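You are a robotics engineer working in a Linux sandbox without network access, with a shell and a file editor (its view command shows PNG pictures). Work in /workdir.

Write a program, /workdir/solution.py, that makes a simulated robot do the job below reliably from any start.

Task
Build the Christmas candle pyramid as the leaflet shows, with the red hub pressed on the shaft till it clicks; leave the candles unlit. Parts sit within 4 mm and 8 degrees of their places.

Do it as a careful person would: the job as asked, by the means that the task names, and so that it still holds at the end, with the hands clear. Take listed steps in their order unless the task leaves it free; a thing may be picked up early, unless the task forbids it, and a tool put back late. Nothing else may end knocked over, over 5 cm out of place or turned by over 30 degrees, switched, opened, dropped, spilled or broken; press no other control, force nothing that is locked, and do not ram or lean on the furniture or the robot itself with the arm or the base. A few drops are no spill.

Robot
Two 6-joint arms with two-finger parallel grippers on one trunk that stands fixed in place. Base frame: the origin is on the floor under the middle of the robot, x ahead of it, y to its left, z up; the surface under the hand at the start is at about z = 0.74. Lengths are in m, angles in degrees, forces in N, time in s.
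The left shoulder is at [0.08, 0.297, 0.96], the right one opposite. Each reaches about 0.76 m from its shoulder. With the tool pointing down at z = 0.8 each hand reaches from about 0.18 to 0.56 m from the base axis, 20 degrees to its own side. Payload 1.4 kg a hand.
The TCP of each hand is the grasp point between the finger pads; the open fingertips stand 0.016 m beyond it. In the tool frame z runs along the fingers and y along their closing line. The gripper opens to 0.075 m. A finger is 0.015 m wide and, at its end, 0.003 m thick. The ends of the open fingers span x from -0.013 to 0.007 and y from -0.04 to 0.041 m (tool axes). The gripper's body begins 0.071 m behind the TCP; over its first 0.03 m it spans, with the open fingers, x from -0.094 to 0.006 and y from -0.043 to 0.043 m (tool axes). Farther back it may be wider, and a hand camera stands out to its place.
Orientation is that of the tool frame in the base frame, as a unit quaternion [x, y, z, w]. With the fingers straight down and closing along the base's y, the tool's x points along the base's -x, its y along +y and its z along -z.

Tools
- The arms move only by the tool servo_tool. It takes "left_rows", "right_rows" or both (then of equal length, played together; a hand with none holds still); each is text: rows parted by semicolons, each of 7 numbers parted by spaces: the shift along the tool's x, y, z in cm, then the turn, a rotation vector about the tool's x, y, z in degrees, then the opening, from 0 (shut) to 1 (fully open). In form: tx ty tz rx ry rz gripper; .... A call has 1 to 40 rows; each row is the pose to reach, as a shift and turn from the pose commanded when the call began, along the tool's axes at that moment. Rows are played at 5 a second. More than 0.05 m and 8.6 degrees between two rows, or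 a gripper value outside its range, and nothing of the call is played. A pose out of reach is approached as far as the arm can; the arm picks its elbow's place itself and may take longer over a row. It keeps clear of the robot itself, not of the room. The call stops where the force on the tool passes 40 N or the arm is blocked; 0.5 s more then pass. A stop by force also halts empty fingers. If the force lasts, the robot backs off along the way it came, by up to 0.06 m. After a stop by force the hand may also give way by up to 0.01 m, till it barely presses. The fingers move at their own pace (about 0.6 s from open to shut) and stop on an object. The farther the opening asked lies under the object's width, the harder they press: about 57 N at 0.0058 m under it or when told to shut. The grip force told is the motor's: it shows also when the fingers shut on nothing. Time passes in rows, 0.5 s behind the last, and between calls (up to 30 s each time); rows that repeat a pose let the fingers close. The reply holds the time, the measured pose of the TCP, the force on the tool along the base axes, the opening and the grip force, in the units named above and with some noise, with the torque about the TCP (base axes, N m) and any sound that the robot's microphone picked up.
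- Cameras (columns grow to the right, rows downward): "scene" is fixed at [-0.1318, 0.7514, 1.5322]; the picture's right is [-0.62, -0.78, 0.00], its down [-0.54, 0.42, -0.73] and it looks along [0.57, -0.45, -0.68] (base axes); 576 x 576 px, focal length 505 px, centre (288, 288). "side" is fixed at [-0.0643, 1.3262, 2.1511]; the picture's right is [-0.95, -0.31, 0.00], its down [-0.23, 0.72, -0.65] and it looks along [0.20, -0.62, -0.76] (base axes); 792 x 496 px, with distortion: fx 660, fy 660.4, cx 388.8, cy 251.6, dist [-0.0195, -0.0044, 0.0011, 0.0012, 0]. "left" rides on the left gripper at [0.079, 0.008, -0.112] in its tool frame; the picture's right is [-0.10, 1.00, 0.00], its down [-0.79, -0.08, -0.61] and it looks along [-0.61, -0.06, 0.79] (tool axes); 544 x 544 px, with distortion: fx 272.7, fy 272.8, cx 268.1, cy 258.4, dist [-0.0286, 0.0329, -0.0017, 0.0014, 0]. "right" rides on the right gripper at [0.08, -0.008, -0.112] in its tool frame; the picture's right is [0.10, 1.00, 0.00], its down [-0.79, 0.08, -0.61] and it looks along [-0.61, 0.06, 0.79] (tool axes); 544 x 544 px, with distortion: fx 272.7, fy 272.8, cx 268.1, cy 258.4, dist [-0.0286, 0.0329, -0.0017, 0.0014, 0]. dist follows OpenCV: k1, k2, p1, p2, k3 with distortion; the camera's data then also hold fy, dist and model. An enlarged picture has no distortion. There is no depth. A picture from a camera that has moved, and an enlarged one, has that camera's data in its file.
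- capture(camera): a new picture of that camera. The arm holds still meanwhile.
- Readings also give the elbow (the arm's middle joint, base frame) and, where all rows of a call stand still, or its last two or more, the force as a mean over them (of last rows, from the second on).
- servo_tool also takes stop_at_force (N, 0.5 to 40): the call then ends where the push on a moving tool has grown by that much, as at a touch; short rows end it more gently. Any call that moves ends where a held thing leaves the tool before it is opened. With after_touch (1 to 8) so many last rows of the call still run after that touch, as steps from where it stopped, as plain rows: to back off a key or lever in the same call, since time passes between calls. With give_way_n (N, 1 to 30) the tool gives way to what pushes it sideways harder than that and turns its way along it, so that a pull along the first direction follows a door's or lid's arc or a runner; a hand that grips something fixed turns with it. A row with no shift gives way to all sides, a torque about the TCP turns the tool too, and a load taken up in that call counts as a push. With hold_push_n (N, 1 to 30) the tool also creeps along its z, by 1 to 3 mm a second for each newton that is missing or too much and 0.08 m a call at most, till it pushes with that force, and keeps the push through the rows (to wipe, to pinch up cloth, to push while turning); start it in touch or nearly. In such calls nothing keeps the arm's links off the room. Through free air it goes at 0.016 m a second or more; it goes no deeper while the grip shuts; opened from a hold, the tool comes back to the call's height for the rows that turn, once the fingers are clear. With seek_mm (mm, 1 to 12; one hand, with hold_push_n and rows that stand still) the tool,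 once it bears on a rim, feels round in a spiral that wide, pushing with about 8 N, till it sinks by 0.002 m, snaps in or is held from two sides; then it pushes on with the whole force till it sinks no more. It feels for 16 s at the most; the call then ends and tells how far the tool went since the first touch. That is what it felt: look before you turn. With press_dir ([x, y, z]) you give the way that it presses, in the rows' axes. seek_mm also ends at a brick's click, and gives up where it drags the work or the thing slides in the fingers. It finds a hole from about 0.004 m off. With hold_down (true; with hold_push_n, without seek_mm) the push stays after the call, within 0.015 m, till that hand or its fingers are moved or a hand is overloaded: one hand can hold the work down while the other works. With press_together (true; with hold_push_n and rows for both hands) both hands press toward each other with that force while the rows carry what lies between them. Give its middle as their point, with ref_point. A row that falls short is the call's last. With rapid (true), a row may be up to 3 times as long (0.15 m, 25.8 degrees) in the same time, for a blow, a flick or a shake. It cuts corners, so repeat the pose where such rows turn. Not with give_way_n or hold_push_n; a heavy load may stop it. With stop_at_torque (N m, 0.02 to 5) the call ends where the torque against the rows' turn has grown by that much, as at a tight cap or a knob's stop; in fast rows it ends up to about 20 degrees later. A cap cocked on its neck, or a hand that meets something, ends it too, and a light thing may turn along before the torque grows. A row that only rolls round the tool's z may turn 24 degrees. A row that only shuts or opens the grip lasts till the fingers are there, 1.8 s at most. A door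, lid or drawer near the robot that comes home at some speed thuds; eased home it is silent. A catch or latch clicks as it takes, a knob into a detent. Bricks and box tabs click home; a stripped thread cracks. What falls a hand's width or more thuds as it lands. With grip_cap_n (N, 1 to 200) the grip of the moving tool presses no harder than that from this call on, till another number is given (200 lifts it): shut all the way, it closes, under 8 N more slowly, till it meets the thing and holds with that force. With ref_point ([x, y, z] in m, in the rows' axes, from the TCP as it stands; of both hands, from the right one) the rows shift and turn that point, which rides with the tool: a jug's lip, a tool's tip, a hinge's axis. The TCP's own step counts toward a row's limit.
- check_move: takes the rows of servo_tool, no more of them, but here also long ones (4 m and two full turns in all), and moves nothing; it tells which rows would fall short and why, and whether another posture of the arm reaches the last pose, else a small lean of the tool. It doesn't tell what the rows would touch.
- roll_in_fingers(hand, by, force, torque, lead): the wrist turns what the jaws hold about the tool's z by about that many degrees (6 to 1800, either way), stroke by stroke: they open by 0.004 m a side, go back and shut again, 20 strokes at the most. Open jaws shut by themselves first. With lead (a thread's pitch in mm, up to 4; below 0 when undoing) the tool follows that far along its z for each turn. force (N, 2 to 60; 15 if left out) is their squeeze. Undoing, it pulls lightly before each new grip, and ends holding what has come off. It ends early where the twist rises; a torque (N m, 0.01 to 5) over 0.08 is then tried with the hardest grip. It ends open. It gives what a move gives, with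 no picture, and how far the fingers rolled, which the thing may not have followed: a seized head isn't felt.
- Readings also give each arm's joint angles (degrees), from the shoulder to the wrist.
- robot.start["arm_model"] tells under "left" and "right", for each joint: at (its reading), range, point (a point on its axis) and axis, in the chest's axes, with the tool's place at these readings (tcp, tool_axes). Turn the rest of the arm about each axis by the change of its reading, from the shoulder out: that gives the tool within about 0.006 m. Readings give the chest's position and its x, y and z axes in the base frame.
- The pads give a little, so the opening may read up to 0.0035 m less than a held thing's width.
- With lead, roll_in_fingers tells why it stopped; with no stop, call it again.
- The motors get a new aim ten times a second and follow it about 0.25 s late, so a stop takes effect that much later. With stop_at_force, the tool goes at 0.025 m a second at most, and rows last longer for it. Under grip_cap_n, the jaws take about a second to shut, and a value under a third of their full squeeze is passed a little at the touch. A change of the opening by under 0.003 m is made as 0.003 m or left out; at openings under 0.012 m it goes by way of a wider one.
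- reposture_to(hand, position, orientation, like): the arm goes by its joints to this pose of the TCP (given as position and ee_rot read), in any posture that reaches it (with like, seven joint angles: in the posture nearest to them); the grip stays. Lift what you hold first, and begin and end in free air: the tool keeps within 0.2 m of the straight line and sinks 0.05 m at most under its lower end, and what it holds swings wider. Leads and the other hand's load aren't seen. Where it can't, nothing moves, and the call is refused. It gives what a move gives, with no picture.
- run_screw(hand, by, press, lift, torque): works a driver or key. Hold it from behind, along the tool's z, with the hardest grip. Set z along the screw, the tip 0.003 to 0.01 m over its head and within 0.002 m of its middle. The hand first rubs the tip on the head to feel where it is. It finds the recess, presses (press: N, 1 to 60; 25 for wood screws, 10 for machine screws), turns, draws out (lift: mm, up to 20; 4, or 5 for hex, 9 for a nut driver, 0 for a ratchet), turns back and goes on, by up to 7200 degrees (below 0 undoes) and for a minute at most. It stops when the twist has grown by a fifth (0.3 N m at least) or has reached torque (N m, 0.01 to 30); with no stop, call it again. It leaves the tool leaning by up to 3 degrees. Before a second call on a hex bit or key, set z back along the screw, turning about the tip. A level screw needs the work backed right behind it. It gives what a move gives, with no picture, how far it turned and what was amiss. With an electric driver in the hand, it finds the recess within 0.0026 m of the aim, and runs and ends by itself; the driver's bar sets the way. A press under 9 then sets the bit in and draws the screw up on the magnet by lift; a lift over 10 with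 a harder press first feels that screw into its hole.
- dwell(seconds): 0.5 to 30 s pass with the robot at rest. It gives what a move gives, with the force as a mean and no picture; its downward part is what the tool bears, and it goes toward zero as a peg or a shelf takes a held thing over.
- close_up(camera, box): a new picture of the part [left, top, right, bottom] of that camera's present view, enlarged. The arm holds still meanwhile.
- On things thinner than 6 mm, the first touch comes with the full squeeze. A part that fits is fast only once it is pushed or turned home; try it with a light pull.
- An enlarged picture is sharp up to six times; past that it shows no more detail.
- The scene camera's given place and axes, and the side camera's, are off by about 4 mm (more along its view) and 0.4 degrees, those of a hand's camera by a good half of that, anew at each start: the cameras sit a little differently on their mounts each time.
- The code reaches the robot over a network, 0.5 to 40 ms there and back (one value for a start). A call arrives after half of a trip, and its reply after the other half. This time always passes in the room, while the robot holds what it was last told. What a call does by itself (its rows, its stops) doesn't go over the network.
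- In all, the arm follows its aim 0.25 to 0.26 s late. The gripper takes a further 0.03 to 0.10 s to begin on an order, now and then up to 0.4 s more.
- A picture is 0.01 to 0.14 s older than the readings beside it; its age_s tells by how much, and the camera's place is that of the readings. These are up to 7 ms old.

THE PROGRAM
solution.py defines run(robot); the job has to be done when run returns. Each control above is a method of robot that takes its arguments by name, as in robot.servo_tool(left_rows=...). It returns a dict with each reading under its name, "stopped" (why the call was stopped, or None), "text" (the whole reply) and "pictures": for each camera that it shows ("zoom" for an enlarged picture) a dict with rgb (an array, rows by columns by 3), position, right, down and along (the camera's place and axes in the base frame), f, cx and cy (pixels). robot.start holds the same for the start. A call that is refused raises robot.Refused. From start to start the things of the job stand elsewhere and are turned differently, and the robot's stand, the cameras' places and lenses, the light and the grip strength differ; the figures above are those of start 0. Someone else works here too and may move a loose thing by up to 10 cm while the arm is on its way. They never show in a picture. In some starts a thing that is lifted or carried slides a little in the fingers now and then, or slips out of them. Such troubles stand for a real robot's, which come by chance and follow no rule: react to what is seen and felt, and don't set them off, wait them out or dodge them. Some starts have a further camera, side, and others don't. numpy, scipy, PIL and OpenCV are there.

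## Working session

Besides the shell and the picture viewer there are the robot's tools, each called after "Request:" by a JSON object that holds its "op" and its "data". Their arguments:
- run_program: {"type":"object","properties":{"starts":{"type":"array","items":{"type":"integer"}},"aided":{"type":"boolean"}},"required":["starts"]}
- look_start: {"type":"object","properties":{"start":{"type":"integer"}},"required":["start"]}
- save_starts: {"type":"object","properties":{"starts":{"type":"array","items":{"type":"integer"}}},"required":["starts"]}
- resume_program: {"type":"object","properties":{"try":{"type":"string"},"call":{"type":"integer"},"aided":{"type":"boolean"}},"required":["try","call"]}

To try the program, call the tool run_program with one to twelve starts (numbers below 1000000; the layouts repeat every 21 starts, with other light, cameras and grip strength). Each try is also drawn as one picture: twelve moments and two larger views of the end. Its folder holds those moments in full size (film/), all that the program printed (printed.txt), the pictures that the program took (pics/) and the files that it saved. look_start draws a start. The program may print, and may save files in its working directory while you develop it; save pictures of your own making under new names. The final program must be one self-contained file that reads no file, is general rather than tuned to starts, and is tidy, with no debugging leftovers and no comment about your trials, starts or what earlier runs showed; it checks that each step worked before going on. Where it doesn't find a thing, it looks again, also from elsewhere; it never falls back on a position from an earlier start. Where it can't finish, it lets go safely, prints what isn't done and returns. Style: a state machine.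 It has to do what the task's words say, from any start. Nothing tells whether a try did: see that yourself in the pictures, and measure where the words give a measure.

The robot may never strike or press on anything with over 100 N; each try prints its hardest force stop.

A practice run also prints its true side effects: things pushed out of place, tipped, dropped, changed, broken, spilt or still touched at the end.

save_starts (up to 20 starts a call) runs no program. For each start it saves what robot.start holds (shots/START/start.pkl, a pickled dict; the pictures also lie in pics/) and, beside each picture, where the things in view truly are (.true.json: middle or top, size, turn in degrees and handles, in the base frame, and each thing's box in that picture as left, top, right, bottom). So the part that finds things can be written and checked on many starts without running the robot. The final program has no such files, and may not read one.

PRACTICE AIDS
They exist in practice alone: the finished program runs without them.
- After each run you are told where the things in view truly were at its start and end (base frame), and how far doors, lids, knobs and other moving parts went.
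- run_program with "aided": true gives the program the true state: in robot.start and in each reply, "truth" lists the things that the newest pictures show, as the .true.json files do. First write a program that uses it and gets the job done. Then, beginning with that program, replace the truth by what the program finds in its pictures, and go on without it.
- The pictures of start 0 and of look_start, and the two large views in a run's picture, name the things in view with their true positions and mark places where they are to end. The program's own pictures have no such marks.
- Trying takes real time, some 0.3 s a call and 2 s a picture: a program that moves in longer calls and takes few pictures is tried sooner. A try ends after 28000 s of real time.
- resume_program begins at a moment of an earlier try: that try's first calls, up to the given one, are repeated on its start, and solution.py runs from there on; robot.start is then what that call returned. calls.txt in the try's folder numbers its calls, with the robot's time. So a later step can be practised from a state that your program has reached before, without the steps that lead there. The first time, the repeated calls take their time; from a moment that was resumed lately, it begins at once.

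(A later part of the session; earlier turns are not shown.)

```bash
cd /workdir; cat src/d_see.py src/e_find.py
```

```text
# ---------------------------------------------------------------------------------------------
# Seeing: frames with uncertain poses are fitted so that their shapes' edges lie on the pictures'.
# ---------------------------------------------------------------------------------------------

def spread(shift, turn):
    """A pose's covariance from its deviations in millimetres and degrees, for all axes or each."""
    return np.diag(np.concatenate([np.ones(3) * shift * MM, np.ones(3) * turn * DEG]) ** 2 + 1e-12)


class Frame:
    """A pose within a parent frame, perhaps with a shape."""

    def __init__(self, local, parent=None, shape=None):
        self.local, self.parent, self.shape = np.array(local), parent, shape

    @property
    def T(self):
        return self.local if self.parent is None else self.parent.T @ self.local

    def chain(self):
        return [self] + (self.parent.chain() if self.parent else [])

    def attach(self, parent):
        self.local = self.T if parent is None else inv(parent.T) @ self.T
        self.parent = parent


def camera_pose(picture):
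    u, _, v = np.linalg.svd(np.column_stack([picture['right'], picture['down'], picture['along']]))
    return pose(picture['position'], u @ v)


def log_colour(rgb):
    """Brightness, warmth (red over blue) and hue (purple over green), all as logarithms."""
    return np.log(rgb + np.float32(8)) @ np.float32([(1 / 3, 1, 1), (1 / 3, 0, -2), (1 / 3, -1, 1)])


GREY = 140
CONTRAST = np.float32((1, 1.4, 1.4))
COLOUR_RANGES = np.float32([
    [(2.8, 0.4, 0.04), (5.5, 1.3, 0.42)],        # TEAK
    [(3.4, 0.3, -0.22), (5.6, 1.08, 0.0)],       # PINE
    [(2.8, 0.75, 0.75), (5.2, 2.2, 2.2)],        # RED
    [(2.6, -0.25, -1.6), (4.7, 0.15, -0.7)],     # GREEN
    [(4.2, 0.04, -0.05), (6.0, 0.18, 0.05)],     # WHITE
    [(1.0, 0.0, -0.1), (4.5, 0.2, 0.12)],        # BLACK
    [(1.0, -0.25, -0.12), (5.5, 0.04, 0.06)],    # TRAY
    [(1.0, -1.0, -1.0), (3.9, 2.2, 2.2)],        # HOLE
    [(4.0, 0.0, -0.65), (6.0, 1.3, 0.05)],       # BRASS
    [(3.5, 0.8, -0.25), (5.4, 2.0, 0.35)]])      # ORANGE


def resemblance(logs, stuff, softness=(0.4, 0.14, 0.1)):
    """How well balanced colours suit a stuff, from 0 to 1."""
    ranges = COLOUR_RANGES[stuff]
    excess = np.maximum(np.maximum(ranges[..., 0, :] - logs, logs - ranges[..., 1, :]), 0)
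    return 1 / (1 + excess ** 2 @ np.float32(softness) ** -2)


class View:
    """A picture and the frame of its camera. Pixels here are those of a lens without distortion.
    The gain, once it is known, makes the tray a neutral GREY."""

    def __init__(self, picture, camera, gain=None):
        self.camera, self.gain, self.blinds = camera, gain, []
        self.rgb = np.asarray(picture['rgb'], np.uint8)
        self.size = vec(*self.rgb.shape[1::-1])
        self.focal = vec(picture['f'], picture.get('fy', picture['f']))
        self.middle = vec(picture['cx'], picture['cy'])
        self.dist = picture.get('dist')
        self.levels = [self.rgb]

    def keep(self, blinds):
        """Fixes the camera where it is now, with the solids that are in its way and may move on."""
        self.camera, self.blinds = Frame(self.camera.T), [Frame(solid.T, None, solid.shape) for solid in blinds]
        return self

    def shows(self, points, solids=()):
        shown = self.inside(self.pixels(points)[0], 5)
        for solid in [*self.blinds, *solids]:
            back, margin = inv(solid.T), 2 * MM if solid in self.blinds else -0.2 * MM
            shown[shown] = ~solid.shape.hides(apply(back, self.camera.T[:3, 3]), apply(back, points[shown]), margin)
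        return shown

    def pixels(self, points):
        seen = apply(inv(self.camera.T), points)
        depth = np.maximum(seen[..., 2], 1e-3)
        return seen[..., :2] / depth[..., None] * self.focal + self.middle, depth

    def rays(self, pixels):
        flat = (pixels - self.middle) / self.focal
        return unit(np.concatenate([flat, np.ones(flat.shape[:-1] + (1,))], -1) @ self.camera.T[:3, :3].T)

    def on_level(self, pixels, z):
        rays, eye = self.rays(pixels), self.camera.T[:3, 3]
        return eye + rays * ((z - eye[2]) / np.minimum(rays[..., 2:], -1e-3))

    def inside(self, pixels, border=0):
        return ((pixels > border) & (pixels < self.size - border)).all(-1)

    def distorted(self, pixels):
        if self.dist is None:
            return pixels
        k1, k2, p1, p2, k3 = self.dist
        x, y = np.moveaxis(np.clip((pixels - self.middle) / self.focal, -2, 2), -1, 0)
        r2 = x * x + y * y
        scale = 1 + r2 * (k1 + r2 * (k2 + r2 * k3))
        return np.stack([x * scale + 2 * p1 * x * y + p2 * (r2 + 2 * x * x),
                         y * scale + 2 * p2 * x * y + p1 * (r2 + 2 * y * y)], -1) * self.focal + self.middle

    def sample(self, pixels, level=0):
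        """Colours at a two-dimensional array of pixels, blurred by halving the picture level times."""
        while len(self.levels) <= level:
            self.levels.append(cv2.pyrDown(self.levels[-1]))
        where = ((self.distorted(pixels) - 0.5) / 2 ** level).astype(np.float32)
        colours = cv2.remap(self.levels[level], where, None, cv2.INTER_LINEAR, borderMode=cv2.BORDER_REPLICATE)
        return np.float32(colours) if self.gain is None else colours * self.gain

    def balance(self, tray):
        """Sets the gain from the brighter of the greyish pixels on the tray's top."""
        self.gain = None
        pixels = self.pixels(apply(tray.T, tray.shape.skin[np.abs(tray.shape.skin[:, 2]) < 0.1 * MM]))[0]
        colours = self.sample(pixels[self.inside(pixels, 5)][None])[0]
        logs = log_colour(colours)
        self.gain = GREY / np.median(colours[(norm(logs[:, 1:]) < 0.4) & (logs[:, 0] > np.percentile(logs[:, 0], 40))], 0)
        return self.gain


class Outline:
    """The points of some frames' edges that show in a view."""

    def __init__(self, view, frames, solids, spacing=5.0, most=150):
        self.view = view
        eye = view.camera.T[:3, 3]
        found = []
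        for k, frame in enumerate(frames):
            T = frame.T
            local, tangent, own, other, lottery = frame.shape.outline(apply(inv(T), eye))
            point = apply(T, local)
            pixel, depth = view.pixels(point)
            step = view.pixels(point + tangent @ T[:3, :3].T * frame.shape.spacing * MM)[0] - pixel
            chance = np.where(view.inside(pixel, 5) & (depth > 0.03), norm(step) / spacing, 0)
            limit = most * (3 if frame.shape.radius > 0.1 else 1.5)
            keep = lottery < chance * min(1, limit / max(chance.sum(), 1))
            found.append((local[keep], point[keep], unit(step[keep]), own[keep], other[keep], np.full(keep.sum(), k)))
        local, point, tangent, own, other, owner = (np.concatenate(column) for column in zip(*found))
        shown = np.ones(len(point), bool)
        for solid in [*solids, *view.blinds]:
            back = inv(solid.T)
            mine = owner == (frames.index(solid) if solid in frames else -1)
            for group, margin in ((mine, -0.25 * MM), (~mine, getattr(solid, 'blur', 0.6 * MM))):
                i = np.flatnonzero(group & shown)
                if len(i):
                    shown[i] = ~solid.shape.hides(apply(back, eye), apply(back, point[i]), margin)
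        self.frames = frames
        self.local, self.tangent, self.own, self.other, self.owner = (
            column[shown] for column in (local, tangent, own, other, owner))
        self.normal = self.tangent[:, ::-1] * (-1, 1)
        self.pixel, self.depth = view.pixels(point[shown])

    def __len__(self):
        return len(self.owner)

    def points(self):
        poses = np.array([frame.T for frame in self.frames])[self.owner]
        return np.einsum('pij,pj->pi', poses[:, :3, :3], self.local) + poses[:, :3, 3]

    def linearise(self, free):
        """How far each point has moved along its normal, and how that changes with the free frames."""
        view, points = self.view, self.points()
        pixel, depth = view.pixels(points)
        scaled = self.normal * view.focal
        slope = np.column_stack([scaled, -(self.normal * (pixel - view.middle)).sum(1)]) / depth[:, None]
        slope = slope @ view.camera.T[:3, :3].T
        jacobian = np.zeros((len(points), 6 * len(free)))
        chains, watcher = [frame.chain() for frame in self.frames], view.camera.chain()
        for k, frame in enumerate(free):
            sign = (np.array([frame in chain for chain in chains], int) - (frame in watcher))[self.owner]
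            i = np.flatnonzero(sign)
            if len(i):
                axes = frame.parent.T[:3, :3] if frame.parent else np.eye(3)
                push = slope[i] * sign[i, None]
                jacobian[i, 6 * k:6 * k + 3] = push @ axes
                jacobian[i, 6 * k + 3:6 * k + 6] = np.cross(points[i] - frame.T[:3, 3], push) @ axes
        return ((pixel - self.pixel) * self.normal).sum(1), jacobian

    def measure(self, reach):
        """Finds the three likeliest edges within reach pixels across each point."""
        level = int(np.clip(math.ceil(math.log2(max(reach, 1) / 14)), 0, 3))
        self.reach, self.stride = reach, 2 ** level
        stride = self.stride
        half = math.ceil(reach / stride) + 3
        line = self.pixel[:, None] + np.arange(-half, half + 1)[:, None] * stride * self.normal[:, None]
        before, middle, after = (self.view.sample(line + k * stride * self.tangent[:, None], level)
                                 for k in (-1.5, 0, 1.5))
        colour = (before + middle + after) / 3
        slope = norm(colour[:, 2:] - colour[:, :-2])
        sideways = norm(after - before)[:, 2:-2] * (2 / 3)
        left, peak, right = slope[:, :-2], slope[:, 1:-1], slope[:, 2:]
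        logs = log_colour(colour)
        inner, outer = logs[:, :-4], logs[:, 4:]
        contrast = norm((outer - inner) * CONTRAST)
        score = contrast ** 2 / (contrast ** 2 + 0.15 ** 2) * peak ** 2 / (peak ** 2 + 4 * sideways ** 2 + 25)
        own, other = self.own[:, None], self.other[:, None]
        score *= np.where(own == HOLE, np.clip((outer[..., 0] - inner[..., 0]) / 0.2, 0.1, 1), 1)
        if self.view.gain is not None:
            beyond = resemblance(outer, np.where(other < 0, own, other))
            score *= np.where(own == HOLE, 1, resemblance(inner, own)) * np.where(other >= 0, beyond, 1 - 0.35 * beyond * (own != TRAY))
        score *= (peak > left) & (peak >= right) & self.view.inside(line[:, 2:-2], 2 * stride)
        offset = np.arange(2 - half, half - 1) + (right - left) / np.maximum(2 * (2 * peak - left - right), 1e-6)
        best = np.argsort(-score, 1)[:, :3]
        self.score = np.take_along_axis(score, best, 1)
        self.offset = np.where(self.score > 0, np.take_along_axis(offset, best, 1), 0) * stride


class Fit:
    """Moves the free frames (a dict of each to its covariance) to match the views, pass by pass.
    Each pass looks for edges within its reach, in millimetres."""

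    def __init__(self, views, frames, solids, free, reaches=(4, 1.5), most=150):
        self.free, self.rng = list(free), np.random.default_rng(0)
        priors = [frame.local.copy() for frame in self.free]
        self.information = np.zeros((6 * len(free),) * 2)
        for k, frame in enumerate(self.free):
            self.information[6 * k:6 * k + 6, 6 * k:6 * k + 6] = np.linalg.inv(free[frame])
        self.covariance = np.linalg.inv(self.information)
        for reach in reaches:
            self.outlines = [o for o in (Outline(view, frames, solids, most=most) for view in views) if len(o)]
            if not self.outlines:
                break
            for o in self.outlines:
                o.measure(max(3.0, reach * MM * o.view.focal[0] / np.median(o.depth)))
            self.gather(frames)
            for shares in ((0.5, 0.35, 0.25, 0.18), (0.12, 0.12)):
                moved, jacobian = (np.concatenate(c) for c in zip(*(o.linearise(self.free) for o in self.outlines)))
                wish = np.concatenate([gap(frame.local, prior) for frame, prior in zip(self.free, priors)])
                miss, step = self.offset - moved[:, None], np.zeros(len(wish))
                if reach > 2 and len(shares) > 2:
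                    for k in range(0, len(wish), 6):
                        step[k:k + 6] = self.explore(jacobian[:, k:k + 6], miss - (jacobian @ step)[:, None],
                                                     self.information[k:k + 6, k:k + 6], wish[k:k + 6])
                    shares = shares[2:]
                steps, stiffness = self.descend(step[None], slice(None), jacobian, miss, self.information, wish, shares)
                self.covariance = np.linalg.inv(stiffness[0])
                for frame, step in zip(self.free, steps.reshape(-1, 6)):
                    frame.local = nudged(frame.local, step)
            miss = (miss - (jacobian @ steps[0])[:, None]) / np.maximum(1.2 * self.stride, reach / 4 * self.scale)[:, None]
            self.marks = (self.score * np.exp(-0.5 * miss ** 2)).max(1)
        self.frames = frames

    def gather(self, frames):
        """Pools the outlines' measurements. The errors of a shape don't average out over its points."""
        self.offset, self.score, self.owner = (np.concatenate([getattr(o, name) for o in self.outlines])
                                               for name in ('offset', 'score', 'owner'))
        self.reach, self.stride = (np.concatenate([np.full(len(o), getattr(o, name)) for o in self.outlines])
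                                   for name in ('reach', 'stride'))
        self.scale = np.concatenate([o.view.focal[0] * MM / o.depth for o in self.outlines])
        worth = np.array([40 if frame.shape.radius > 0.1 else 20 for frame in frames])
        self.crowd = np.maximum(np.bincount(self.owner, minlength=len(frames)) / worth, 1)[self.owner]

    def likelihood(self, rows, miss, share):
        width = np.maximum(0.8 * self.stride[rows], self.reach[rows] * share)
        return self.score[rows] * np.exp(-0.5 * (miss / width[:, None]) ** 2), width

    def descend(self, steps, rows, jacobian, miss, information, wish, shares):
        """Improves several steps at once, trusting the edges within ever smaller shares of the reach."""
        for share in shares:
            belief, width = self.likelihood(rows, miss - (steps @ jacobian.T)[..., None], share)
            noise = (1.5 * width) ** 2 + (0.3 * self.scale[rows]) ** 2 * self.crowd[rows]
            belief /= (belief.sum(-1, keepdims=True) + 0.08) * noise[:, None]
            stiffness = information + (jacobian.T * belief.sum(-1)[:, None]) @ jacobian
            pull = information @ wish + (belief * miss).sum(-1) @ jacobian
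            steps = np.linalg.solve(stiffness, pull[..., None])[..., 0]
        return steps, stiffness

    def explore(self, jacobian, miss, information, wish, count=40):
        """The best step for one frame, among those that begin with a few edges drawn by lot."""
        rows = np.flatnonzero(jacobian.any(1) & (self.score[:, 0] > 0.15))
        if len(rows) < 8:
            return np.zeros(6)
        rows = rows[::1 + len(rows) // 300]
        jacobian, miss, score = jacobian[rows], miss[rows], self.score[rows]
        point, which = np.divmod(self.rng.choice(score.size, (count, 5), p=score.ravel() / score.sum()), 3)
        slopes = jacobian[point] / self.stride[rows][point, None] / 2
        pull = information @ wish + np.einsum('hpd,hp->hd', slopes, miss[point, which] / self.stride[rows][point] / 2)
        steps = np.linalg.solve(information + np.swapaxes(slopes, 1, 2) @ slopes, pull[..., None])[..., 0]
        steps[0] = self.descend(np.zeros((1, 6)), rows, jacobian, miss, information, wish, (0.5, 0.35))[0]
        steps = self.descend(steps, rows, jacobian, miss, information, wish, (0.25, 0.18, 0.12))[0]
        belief = self.likelihood(rows, miss - (steps @ jacobian.T)[..., None], 0.1)[0].sum(-1)
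        strain = np.einsum('hi,ij,hj->h', steps - wish, information, steps - wish)
        return steps[(np.log(belief + 0.08).sum(1) * min(1, 80 / len(rows)) - 6 * np.log1p(strain / 12)).argmax()]

    def support(self, frame=None):
        """The share of the frame's visible edge points that found an edge, and their number."""
        if not self.outlines:
            return 0.0, 0
        marks = self.marks if frame is None else self.marks[self.owner == self.frames.index(frame)]
        return (marks > 0.25).sum() / max(len(marks), 1), len(marks)

    def spread(self, frame):
        k = 6 * self.free.index(frame)
        return self.covariance[k:k + 6, k:k + 6]


# ---------------------------------------------------------------------------------------------
# Searching: where a picture was taken from, and where things lie, without a close guess.
# ---------------------------------------------------------------------------------------------

def edge_field(colour):
    """Edges as complex numbers of size up to 1, at twice the angle of their normal."""
    logs = log_colour(colour) * CONTRAST
    slope = cv2.Sobel(logs, -1, 1, 0, scale=0.25) + 1j * cv2.Sobel(logs, -1, 0, 1, scale=0.25)
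    return (slope ** 2).sum(-1) / ((np.abs(slope) ** 2).sum(-1) + 0.15 ** 2)


def camera_guesses(view, frames, count=6):
    """Poses of the camera from which the flat parts of the frames would look most like the picture.
    It may be shifted by 0.2 m and turned by 8 degrees from where it is believed to be."""
    step, cells = 4 * MM, (256, 384)
    believed = view.camera.T
    eye = believed[:3, 3]
    spots, turns = [], []
    for frame in frames:
        local, tangent = frame.shape.outline(apply(inv(frame.T), eye))[:2]
        points, tangent = apply(frame.T, local), tangent @ frame.T[:3, :3].T
        keep = (points[:, 2] < 25 * MM) & (np.abs(tangent[:, 2]) < 0.1)
        spots.append((eye + (points - eye) * (eye[2] / (eye[2] - points[:, 2:])))[keep] - eye * (1, 1, 0))
        turns.append(-(tangent[keep, 1] + 1j * tangent[keep, 0]) ** 2 * frame.shape.spacing)
    spots, turns = np.vstack(spots), np.concatenate(turns)
    waves = np.meshgrid(*(scipy.fft.fftfreq(n) for n in cells), indexing='ij')
    blur = np.exp(-2 * math.pi ** 2 * (waves[0] ** 2 + waves[1] ** 2))
    yaws, templates = np.arange(-8, 9, 2) * DEG, []
    for yaw in yaws:
        template = np.zeros(cells, complex)
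        index = np.round(spots @ rz(yaw).T / step).astype(int)
        np.add.at(template, (index[:, 0] % cells[0], index[:, 1] % cells[1]), turns * np.exp(-2j * yaw))
        templates.append(np.complex64(np.conj(scipy.fft.fft2(template)) * blur))
    offsets = np.stack([*np.meshgrid(*((np.arange(n) - n // 2) * step for n in cells), indexing='ij'),
                        np.zeros(cells)], -1)
    plausible_shift = norm(offsets) < 0.2
    found = []
    for tilt in itertools.product(np.arange(-7.5, 8, 2.5) * DEG, repeat=2):
        camera = turned(believed, rot([*tilt, 0]), eye)
        pixels, depth = view.pixels(apply(believed @ inv(camera), offsets + eye * (1, 1, 0)))
        field = edge_field(view.sample(pixels, 1)) * (view.inside(pixels, 4) & (depth > 0.03))
        spectrum = scipy.fft.fft2(np.complex64(field))
        for yaw, template in zip(yaws, templates):
            match = scipy.fft.ifft2(spectrum * template).real * plausible_shift
            best = np.unravel_index(match.argmax(), cells)
            found.append((match[best], shifted(turned(camera, rz(-yaw), eye), -offsets[best] @ rz(yaw))))
    return [camera for _, camera in sorted(found, key=lambda item: -item[0])[:count]]


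class Evidence:
    """How far some views agree that each of the parts' stuffs fills each cell of a box."""
    STEP = 4 * MM

    def __init__(self, views, low, high):
        axes = [np.arange(a, b, self.STEP, dtype=np.float32) for a, b in zip(low, high)]
        self.low, self.size = np.float32(low), [len(axis) for axis in axes]
        self.cells = np.stack(np.meshgrid(*axes, indexing='ij'), -1).reshape(-1, 3)
        total = np.zeros((len(self.cells), BLACK + 2), np.float32)
        for view in views:
            pixels, depth = view.pixels(self.cells)
            seen = np.flatnonzero(view.inside(pixels, 2) & (depth > 0.05))
            column, row = (pixels[seen] / 2).astype(int).T
            rays = self.cells[seen] - view.camera.T[:3, 3]
            total[seen] += self.maps(view)[row, column] * np.float32(rays[:, 2] ** 2 / (rays ** 2).sum(1) ** 2)[:, None]
        self.shares = (total[:, :-1] / (total[:, -1:] + 1)).T.copy()

    @staticmethod
    def maps(view):
        """At half the picture's size: a map for each stuff, and one of where the hand isn't in the way."""
        pixels = np.stack(np.meshgrid(*(np.arange(1, n + 1, 2.0) for n in view.size)), -1)
        logs = log_colour(view.sample(pixels, 1))
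        maps = [resemblance(logs, stuff, (0.2, 0.025, 0.03)) for stuff in range(BLACK + 1)]
        maps[PINE] *= np.clip((logs[..., 1] + 0.22 * (logs[..., 0] - 5)) / 0.7, 0, 1) ** 2
        coarse = pixels[2::4, 2::4]
        shown = view.shows(view.camera.T[:3, 3] + view.rays(coarse.reshape(-1, 2)) * 0.25).reshape(coarse.shape[:2])
        shown = cv2.resize(np.float32(shown), pixels.shape[1::-1])
        return np.stack(maps + [np.ones_like(shown)], -1) * shown[..., None]

    def at(self, points, stuff):
        index = ((points - self.low) / self.STEP + 0.5).astype(np.int32)
        return self.shares[stuff, np.ravel_multi_index(np.moveaxis(index, -1, 0), self.size, mode='clip')]

    def guesses(self, shape, rolls, rng):
        """Likely poses of a shape, the best first. It stands (roll 0) or lies, rolled about its x by one of rolls."""
        points, stuff, weight = probes(shape, rng)

        def poses(rows):
            axes = rz(rows[:, 3]) @ ry(rows[:, 4]) @ rx(rows[:, 5])
            return pose(rows[:, :3] - axes @ shape.centre, axes)

        count = 16000
        pick = rng.choice(np.flatnonzero((weight > 0) & (stuff == np.bincount(stuff).argmax())), count)
        chance = np.float64(self.shares[stuff[pick[0]]]) ** 4 * (self.cells[:, 0] > TABLE_EDGE) + 1e-12
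        rows = np.zeros((count, 6))
        rows[:, 3], rows[:, 5] = rng.uniform(0, 2 * math.pi, count), rng.choice(rolls, count)
        rows[:, :3] = self.cells[rng.choice(len(chance), count, p=chance / chance.sum())]
        rows[:, :3] -= (poses(rows)[:, :3, :3] @ (points[pick] - shape.centre)[..., None])[..., 0]
        for width in (1, 0.8, 0.6, 0.4, 0.3, 0.2, 0.15):
            T = np.float32(poses(rows))
            lowest = (T[:, 2, :3] @ shape.corners.T).min(1) + T[:, 2, 3]
            adrift = np.maximum(np.abs(lowest - 5 * MM) - 16 * MM, 0) + np.maximum(TABLE_EDGE - rows[:, 0], 0)
            score = self.at(apply(T, points), stuff) @ weight - adrift / (30 * MM)
            order = np.argsort(-score)
            bins = np.round(rows[order] / (0.04, 0.04, 1, math.pi / 2, 9, math.pi / 3)) % (99, 99, 1, 4, 1, 6)
            best = order[np.sort(np.unique(bins, axis=0, return_index=True)[1])[:int(100 + 250 * width)]]
            found, lying = list(zip(score[best], poses(rows[best]))), rows[best, 5:] != 0
            steps = rng.normal(0, width, (24, len(best), 6)) * vec(6 * MM, 6 * MM, 6 * MM, 0.25, 0.15, 0.25)
            steps[..., 4:] *= lying
            steps[0] = 0
            rows = (rows[best] + steps).reshape(-1, 6)
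        return found


def probes(shape, rng, count=50):
    """Points in the shape and just around it, the stuff there or nearby, and weights that tell the two apart."""
    points = shape.skin[rng.integers(len(shape.skin), size=1500)] + rng.normal(0, 4 * MM, (1500, 3))
    points = points[points[:, 2] < 125 * MM]
    depth = (np.einsum('cfd,pd->pcf', shape.planes[..., :3], points) - shape.planes[..., 3]).max(2)
    inner, outer = (np.flatnonzero(where)[:count] for where in (depth.min(1) < 0, depth.min(1) > 4.5 * MM))
    chosen = np.concatenate([inner, outer])
    weight = np.concatenate([np.full(len(inner), 1 / len(inner)), np.full(len(outer), -0.8 / len(outer))])
    return np.float32(points[chosen]), np.array(shape.stuffs)[depth.argmin(1)[chosen]], weight


def best_views(views, frame, count):
    """The sharpest views of a frame, no two from the same place."""
    points, chosen = apply(frame.T, frame.shape.corners[::3]), {}
    sharpness = [view.shows(points).mean() ** 2 * view.focal[0] / np.median(norm(points - view.camera.T[:3, 3])) for view in views]
    for k in np.argsort(sharpness)[::-1]:
        if sharpness[k] > 0 and len(chosen) < count:
            chosen.setdefault(views[k].camera.T.tobytes(), views[k])
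    return list(chosen.values())


def orient(frame, views, solids):
    """Turns a frame about its z till its spots match the views. Returns how clearly they do."""
    spins = wrap(np.arange(180) * 2 * DEG)
    spots, stuff = (np.array(column) for column in zip(*frame.shape.spots))
    points = apply(frame.T @ pose(rotation=rz(spins)), spots)
    score = np.zeros(len(spins))
    for view in views:
        shown = view.shows(points.reshape(-1, 3), solids).reshape(points.shape[:2])
        match = resemblance(log_colour(view.sample(view.pixels(points)[0])), stuff, (0.3, 0.1, 0.1))
        score += ((match - 0.3) * shown).sum(1)
    score = (score + np.roll(score, 1) + np.roll(score, -1)) / 3
    frame.local = frame.local @ pose(rotation=rz(spins[np.argmax(score - 0.02 * np.abs(spins))]))
    return score.max()


def overlap(a, b):
    return a.shape.distance(apply(inv(a.T) @ b.T, b.shape.skin[::3])).min() < -2.5 * MM or (
        a.shape is b.shape and norm(apply(a.T, a.shape.centre) - apply(b.T, b.shape.centre)) < 12 * MM)


def detect(kind, count, views, evidence, solids, rng):
    """Up to count frames with the kind's shape that the views bear out and that lie in none of the solids."""
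    def refine(frame, sights, doubt, reaches):
        upright = frame.T[2, 2] > 0.999 and 0 in kind.rolls
        centre = Frame(frame.T @ pose(frame.shape.centre))
        frame.attach(centre)
        chosen = best_views(views, frame, sights)
        fit = Fit(chosen, [frame], solids + [frame], {centre: spread(doubt, vec(0.05, 0.05, 2) * doubt if upright else 2 * doubt)}, reaches, 70)
        frame.attach(None)
        if frame.shape.spots:
            orient(frame, chosen, solids + [frame])
        share, points = fit.support(frame)
        return share * min(1, points / 120)

    tried, found = [], []
    for score, T in evidence.guesses(kind.shape, kind.rolls, rng):
        frame = Frame(T, None, kind.shape)
        if score > 0.2 and len(tried) < 6 + 12 * count and sum(overlap(frame, other) for _, other in tried) < kind.tries:
            tried.append((0, frame))
    tried = [(refine(frame, 3, 4, (9, 6, 3)), frame) for _, frame in tried]
    for share, frame in sorted(tried, key=lambda item: -item[0]):
        if share > 0.3 and len(found) < count and not any(overlap(frame, other) for other in found + solids[1:]):
            frame.share = refine(frame, 5, 2, (4, 3))
            if frame.share > 0.5:
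                found.append(frame)
    return found
```

```bash
cd /workdir; cat src/f_arm.py src/g_plan.py
```

```text
# ---------------------------------------------------------------------------------------------
# An arm. Its readings are off by some millimetres and degrees, so a Kalman filter learns from
# the hand camera where it stands, and each joint's offset, sag and play.
# ---------------------------------------------------------------------------------------------

FULL_OPENING = 75 * MM
KIT_GUESS = vec(0.53, 0.11, 0.749)
STAND, OFFSET, SAG, PLAY, STRAY, DRIFT = (slice(a, b) for a, b in
                                          ((0, 6), (6, 12), (12, 18), (18, 24), (24, 30), (30, 33)))
ARM_DOUBT = np.concatenate([vec(20, 20, 6) * MM, vec(0.6, 0.8, 2.5) * DEG, vec(0.5, 1.5, 1.5, 2.5, 2.5, 2.5) * DEG,
                            vec(0, 0.15, 0.2, 0.8, 1.0, 0.5) * DEG, vec(0.07, 0.02, 0.02, 0.04, 0.06, 0.06) * DEG,
                            vec(0.06, 0.05, 0.08, 0.12, 0.15, 0.15) * DEG, vec(0.6, 0.6, 0.6) * MM])
SLACK = vec(0.13, 0.1, 0.1, 0.1, 0.1, 0.1) * DEG
STIFFNESS = vec(80, 80, 80, 10, 10, 10)
FRICTION_LAG = vec(0.1, 0.3, 0.35, 0.3, 0.2, 0.25) * DEG
WINDUP = vec(0.5, 0.9, 0.9, 0.9, 0.8, 0.8) * DEG
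LINK_RADII = vec(42, 45, 48, 42, 40, 40, 40, 46, 41) * MM


class Blocked(Exception):
    """A move ended before its goal."""


def link_balls(root, q):
    """Centres of the balls of LINK_RADII that cover the arm from its shoulder to its wrist."""
    points, axes, _ = arm_frames(root, q)
    shoulder, elbow, knuckle, wrist = (points[..., k, :] for k in (1, 2, 3, 4))
    fore = rz(q[..., 0]) @ ry(q[..., 1] + q[..., 2])
    return np.stack([(shoulder + elbow) / 2, (shoulder + 3 * elbow) / 4, elbow]
                    + [elbow + fore @ (FOREARM * (share, 0, 0.95)) for share in (0.2, 0.4, 0.6, 0.8)]
                    + [knuckle, wrist + axes[..., 4, :] * 0.068], -2)


class Arm:
    def __init__(self, robot, side):
        self.robot, self.side = robot, side
        self.root = vec(0.06, 0.3 if side == 'left' else -0.3, 0.96)
        self.anchor = pose(self.root - KIT_GUESS)
        self.state, self.covariance = np.zeros(len(ARM_DOUBT)), np.diag(ARM_DOUBT ** 2)
        self.state[PLAY][0] = SLACK[0]
        self.command = self.read_pose(robot.start)
        self.reading = arm_angles(self.root, self.command)[0]
        self.play = np.zeros(6)
        self.mount = inv(self.command) @ camera_pose(robot.start['pictures'][side])
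        self.lens = robot.start['pictures'][side]
        self.hand = Frame(pose(), None, palm_shape())
        self.camera = Frame(self.mount, self.hand)
        self.stalk = Frame(pose(self.mount[:3, 3]), self.hand, camera_shape())
        self.fingers = [Frame(pose(), self.hand, finger_shape(sign)) for sign in (1, -1)]
        for frame in self.solids():
            frame.blur = 1.5 * MM
        self.grip, self.held, self.gain = 1.0, None, None
        self.take_in(robot.start)

    def solids(self):
        return [self.hand, self.stalk] + self.fingers

    def load(self):
        return self.held and (self.held.shape, self.held.local)

    def read_pose(self, reply):
        return pose(reply[self.side + '_position'], Rotation.from_quat(reply[self.side + '_ee_rot']).as_matrix())

    # ----- from readings to the world and back

    def footing(self, state=None):
        state = self.state if state is None else state
        return shifted(nudged(self.anchor, state[STAND]), state[DRIFT])

    @property
    def stand(self):
        """The robot's base frame."""
        return self.footing() @ pose(-self.root)

    def errors(self, q, play, state):
        points, axes, T = arm_frames(np.zeros(3), q)
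        weights = ((points[..., 2, :], 4, 1), (points[..., 3, :], 7, 2), (apply(T, (-0.035, 0, -0.11)), 9, 5))
        torque = sum((np.cross(at[..., None, :] - points, -EZ * weight) * axes).sum(-1) * (np.arange(6) <= last)
                     for at, weight, last in weights)
        return state[OFFSET] + state[STRAY] + state[SAG] * torque - state[PLAY] * play

    def true_pose(self, state):
        q = self.reading + self.errors(self.reading, self.play, state)
        return self.footing(state) @ arm_frames(np.zeros(3), q)[2]

    def angles(self, T):
        """The true joint angles for hand poses, and the room that is left to the joints' limits."""
        q, room = arm_angles(np.zeros(3), inv(self.footing()) @ T)
        told = q - self.state[OFFSET]
        return q, np.minimum(room, np.minimum(told - JOINT_LOW, JOINT_HIGH - told).min(-1))

    def pose_at(self, q):
        return self.footing() @ arm_frames(np.zeros(3), q)[2]

    def balls_at(self, q):
        return apply(self.footing(), link_balls(np.zeros(3), q))

    @property
    def q(self):
        return self.angles(self.hand.T)[0]

    def moved_to(self, reading):
        step = reading - self.reading
        self.reading, self.play = reading, np.clip(self.play + step / SLACK, -1, 1)
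        keep = np.ones(len(self.state))
        keep[STRAY] = np.exp(-np.abs(step) / (4 * DEG) - norm(step) / (40 * DEG))
        keep[DRIFT] = math.exp(-norm(step) / (25 * DEG))
        self.state = self.state * keep
        self.covariance = self.covariance * np.outer(keep, keep) + np.diag((1 - keep ** 2) * ARM_DOUBT ** 2)
        self.hand.local = self.true_pose(self.state)

    def take_in(self, reply):
        self.moved_to(arm_angles(self.root, self.read_pose(reply))[0])
        self.width = reply[self.side + '_gripper_width']
        self.force = self.stand[:3, :3] @ reply[self.side + '_contact_force']
        for finger, sign in zip(self.fingers, (1, -1)):
            finger.local = pose((0, sign * self.width / 2, 0))

    def doubt(self):
        """The covariance of the hand's pose."""
        self.expected = self.true_pose(self.state)
        self.slopes = np.column_stack([gap(self.expected, self.true_pose(self.state + step)) / 1e-5
                                       for step in np.eye(len(self.state)) * 1e-5])
        return self.slopes @ self.covariance @ self.slopes.T + spread(0.15, 0.03)

    def learn(self, covariance):
        """Takes in a fit that began with doubt() and has left the hand with this covariance."""
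        before = self.slopes @ self.covariance @ self.slopes.T + spread(0.15, 0.03)
        gain = self.covariance @ self.slopes.T @ np.linalg.inv(before)
        self.state = self.state + gain @ gap(self.expected, self.hand.local)
        self.covariance = self.covariance - gain @ (before - covariance) @ gain.T

    # ----- moving

    def send(self, readings, **options):
        """Plays poses, given as the joint readings that they should bring, in calls of 40 rows."""
        poses = arm_frames(self.root, np.array(readings))[2]
        for first in range(0, len(poses), 40):
            part = poses[first:first + 40]
            steps = inv(self.command) @ part
            rows = np.column_stack([steps[:, :3, 3] * 100, rotvec(steps[:, :3, :3]) / DEG, np.full(len(steps), self.grip)])
            text = ';'.join(' '.join('%.4f' % value for value in row) for row in rows)
            reply = self.robot.servo_tool(**{self.side + '_rows': text}, **options)
            self.command = self.read_pose(reply) if reply['stopped'] else part[-1]
            self.take_in(reply)
            if reply['stopped']:
                raise Blocked(reply['stopped'])
        return reply

    def aim(self):
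        return arm_angles(self.root, self.command)[0]

    def lead(self, q, force):
        """How far the joints have to be told beyond a posture for the hand to push with a force there."""
        points, axes, T = arm_frames(np.zeros(3), q)
        return (axes * np.cross(T[:3, 3] - points, self.footing()[:3, :3].T @ force)).sum(1) / STIFFNESS

    def follow(self, waypoints, speeds, force=np.zeros(3), **options):
        """Goes through true joint angles, each at its speed in metres a row, leading the friction."""
        readings, last, play = [self.aim()], self.q, self.play
        for q, speed in zip(waypoints, np.broadcast_to(speeds, len(waypoints))):
            play = np.clip(play + (q - last) / SLACK, -1, 1)
            self.due = q - self.errors(q, play, self.state)
            goal = self.due + FRICTION_LAG * play + self.lead(q, force)
            start, last = readings[-1], q
            for count in range(1, 400):
                stretch = start + (goal - start) * np.linspace(0, 1, count + 1)[:, None]
                poses = arm_frames(self.root, stretch)[2]
                steps = inv(poses[:-1]) @ poses[1:]
                if max(norm(steps[:, :3, 3]).max() / speed, norm(rotvec(steps[:, :3, :3])).max() / (7.5 * DEG)) <= 1:
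                    break
            readings += list(stretch[1:])
        return self.send(readings[1:], **options)

    def shortfall(self):
        """By its own readings, how far the hand has stopped from where it was last sent."""
        now, due = self.pose_at(np.array([self.reading, self.due]))
        return due[:3, 3] - now[:3, 3]

    def line(self, T, start=None):
        """Joint angles along the straight way to a pose."""
        start = self.hand.T if start is None else start
        step = gap(start, T)
        count = 1 + int(max(norm(step[:3]) / (20 * MM), norm(step[3:]) / (7 * DEG)))
        q, room = self.angles(np.array([nudged(start, step * (k + 1) / count) for k in range(count)]))
        if room.min() < -0.03:
            raise Blocked('out of reach')
        return q

    def glide(self, T, speed=12 * MM, **options):
        return self.follow(self.line(T), speed, **options)

    def settle(self, T, approach):
        """Comes to a pose from the same side every time, so that friction stops each joint in the same way."""
        q, before = self.angles(np.array([T, shifted(T, -approach)]))[0]
        step = q - before
        way = np.where(np.abs(step) < 0.15 * DEG, 1, np.sign(step))
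        windup = before - way * np.maximum(WINDUP - np.abs(step), 0)
        self.follow([windup, windup, before, q], vec(12, 12, 6, 5) * MM)

        self.grip = float(np.clip(opening / FULL_OPENING, 0, 1))
        return self.send([self.aim()] * 2)

    # ----- pictures

    def snap(self, spot=None, radius=None):
        """A picture from the hand, or an enlarged one of what lies within radius of a spot."""
        if spot is None:
            picture = self.robot.capture(camera=self.side)['pictures'][self.side]
        else:
            whole = View(self.lens, self.camera)
            pixel, depth = whole.pixels(spot)
            half = int(np.clip(radius * whole.focal[0] / depth, whole.size[0] / 12 + 1, whole.size.min() / 2 - 1))
            left, top = (int(v) for v in np.clip(whole.distorted(pixel) - half, 0, whole.size - 2 * half))
            box = [left, top, left + 2 * half, top + 2 * half]
            picture = self.robot.close_up(camera=self.side, box=box)['pictures']['zoom']
        self.moved_to(arm_angles(self.root, camera_pose(picture) @ inv(self.mount))[0])
        return View(picture, self.camera, self.gain)


# ---------------------------------------------------------------------------------------------
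# Planning: clearance from the room, the kit and the other arm; ways between postures.
# ---------------------------------------------------------------------------------------------

TABLE_TOP = -9 * MM
TRAY_BOX = vec((-212, -380, -9), (130, 380, 0)) * MM
ROOM = np.concatenate([[TRAY_BOX], vec(
    ((-265, -600, -60), (220, 600, -9)),       # table
    ((-310, -999, -99), (400, -570, 999)),     # armoire
    ((-999, 580, -99), (400, 999, 999)),       # left wall
    ((128, -450, 55), (400, 450, 105)),        # ledge under the leaflets
    ((155, -450, 55), (400, 450, 190)),        # leaflets
    ((170, -999, 190), (400, 999, 999)),
    ((30, -520, 497), (400, 520, 999)),        # shelf
    ((-110, 415, -9), (110, 600, 35)),         # cloths
    ((-230, -560, -9), (100, -392, 28))) * MM])
TRUNK = vec([(-0.4, -0.44, 0.84), (0.185, 0.44, 0.905)])


def box_distance(points, boxes):
    """From points (..., 3) to the nearest of some boxes, each given by two corners."""
    nearest = np.full(points.shape[:-1], 1.0)
    low, high = points.reshape(-1, 3).min(0) - 0.08, points.reshape(-1, 3).max(0) + 0.08
    for start, end in boxes[(boxes[:, 0] < high).all(1) & (boxes[:, 1] > low).all(1)]:
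        out = np.maximum(start - points, points - end)
        nearest = np.minimum(nearest, norm(np.maximum(out, 0)) + np.minimum(out.max(-1), 0))
    return nearest


def hand_distance(arm, points, opening):
    """How far points, given in the tool's axes, lie from the fingers; the body counts as 3 mm larger."""
    folded = points.copy()
    folded[..., 1] = np.abs(points[..., 1]) - opening / 2
    body = np.minimum(arm.hand.shape.distance(points), arm.stalk.shape.distance(points - np.float32(arm.stalk.local[:3, 3])))
    return np.minimum(arm.fingers[0].shape.distance(folded), body - 3 * MM)


def hand_points(arm, opening, which):
    """The hand's skin or corners, in the tool's axes."""
    places = [np.zeros(3), arm.stalk.local[:3, 3], EY * opening / 2, -EY * opening / 2]
    return np.vstack([getattr(frame.shape, which) + place for frame, place in zip(arm.solids(), places)])


class Space:
    """What an arm has to keep clear of."""

    def __init__(self, arm, solids, other=None):
        self.arm = arm
        self.balls = None if other is None else other.balls_at(other.q)
        solids = list(solids) + (other.solids() if other else [])
        cloud = np.vstack([apply(solid.T, solid.shape.skin) for solid in solids])
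        self.cloud = np.float32(cloud[(cloud[:, 2] > 0.5 * MM) | (box_distance(cloud, ROOM[:1]) > 0.5 * MM)])
        self.coarse = thinned(self.cloud[self.cloud[:, 2] > 30 * MM], 15 * MM)

    def clearance(self, q, opening, load=None):
        """The least gap in each posture, up to FAR. load is a shape and its pose in the hand."""
        q = np.reshape(q, (-1, 6))
        return np.concatenate([self.gaps(q[k:k + 12], opening, load) for k in range(0, len(q), 12)] + [np.zeros(0)])

    def gaps(self, q, opening, load):
        arm = self.arm
        T, balls = arm.pose_at(q), arm.balls_at(q)
        corners = hand_points(arm, opening, 'corners')
        if load:
            corners = np.vstack([corners, apply(load[1], load[0].corners)])
        corners = apply(T, corners)
        gaps = [box_distance(corners, ROOM).min(1), (box_distance(balls, ROOM) - LINK_RADII).min(1),
                box_distance(apply(inv(arm.stand), corners), TRUNK).min(1) - 5 * MM,
                (box_distance(apply(inv(arm.stand), balls[:, 5:]), TRUNK) - LINK_RADII[5:]).min(1)]
        if len(self.coarse):
            squares = (balls ** 2).sum(-1)[..., None] - 2 * balls @ self.coarse.T + (self.coarse ** 2).sum(1)
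            gaps.append((np.sqrt(np.maximum(squares.min(2), 0)) - LINK_RADII).min(1) - 10 * MM)
        if self.balls is not None:
            gaps.append((norm(balls[:, :, None] - self.balls) - LINK_RADII[:, None] - LINK_RADII).min((1, 2)) - 15 * MM)
            gaps.append((norm(corners[:, :, None] - self.balls[3:]) - LINK_RADII[3:]).min((1, 2)) - 15 * MM)
        low, high = corners.min((0, 1)) - FAR, corners.max((0, 1)) + FAR
        near = self.cloud[((self.cloud > low) & (self.cloud < high)).all(1)]
        if len(near):
            gaps.append(hand_distance(arm, apply(np.float32(inv(T)), near), opening).min(1))
            if load:
                gaps.append(load[0].distance(apply(np.float32(inv(T @ load[1])), near)).min(1) - 3 * MM)
        return np.minimum(np.min(gaps, 0), FAR - 3 * MM)

    def way(self, start, goal, opening, load=None):
        """Postures that lead from start to goal, by a lazy search among some more; None if there are none."""
        arm, rng = self.arm, np.random.default_rng(0)
        ends = arm.pose_at(np.array([start, goal]))
        exits = [shifted(T, EZ * up + unit((arm.footing()[:3, 3] - T[:3, 3]) * (1, 1, 0)) * back - T[:3, 2] * out)
                 for T in ends for up in (0, 0.025, 0.06, 0.1, 0.15, 0.2)
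                 for back, out in ((0, 0), (0, 0.04), (0.06, 0), (0.12, 0))]
        q, room = arm.angles(np.array(exits))
        blends = start + (goal - start) * rng.uniform(-0.1, 1.1, (60, 1)) + rng.normal(0, 0.25, (60, 6))
        blends[:, 1:3] -= rng.uniform(0, 0.5, (60, 2))
        q = np.vstack([q[room > 0], blends[arm.angles(arm.pose_at(blends))[1] > 0.05]])
        at_ends = self.clearance([start, goal], opening, load)
        clear = self.clearance(q, opening, load)
        for margin in (14 * MM, 8 * MM, 3 * MM):
            nodes = np.vstack([start, goal, q[clear >= margin]])
            need = np.concatenate([np.minimum(at_ends - 1.5 * MM, margin), np.full(len(nodes) - 2, margin)])
            marks = apply(arm.pose_at(nodes), vec((0, 0, 0), (0.09, 0, -0.12), (-0.04, 0, -0.2)))
            length = norm(marks[:, None] - marks).max(2)
            cost, checked = length + 0.02 + 0.3 * np.abs(nodes[:, None] - nodes).max(2) * 0.2, set()
            for _ in range(150):
                before = dijkstra(cost, indices=0, return_predecessors=True)[1]
                if before[1] < 0:
                    break
                path = [1]
                while path[-1]:
                    path.append(before[path[-1]])
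                for a, b in set(zip(path, path[1:])) - checked:
                    share = np.linspace(0, 1, 3 + int(cost[a, b] / (12 * MM)))
                    least = np.minimum(margin, np.minimum(need[a] + share * length[a, b] / 8,
                                                          need[b] + (1 - share) * length[a, b] / 8))
                    if (self.clearance(nodes[a] + (nodes[b] - nodes[a]) * share[:, None], opening, load) < least - 1e-6).any():
                        cost[a, b] = cost[b, a] = np.inf
                        break
                    checked.add((a, b))
                else:
                    return nodes[path[-2::-1]]
        return None
```

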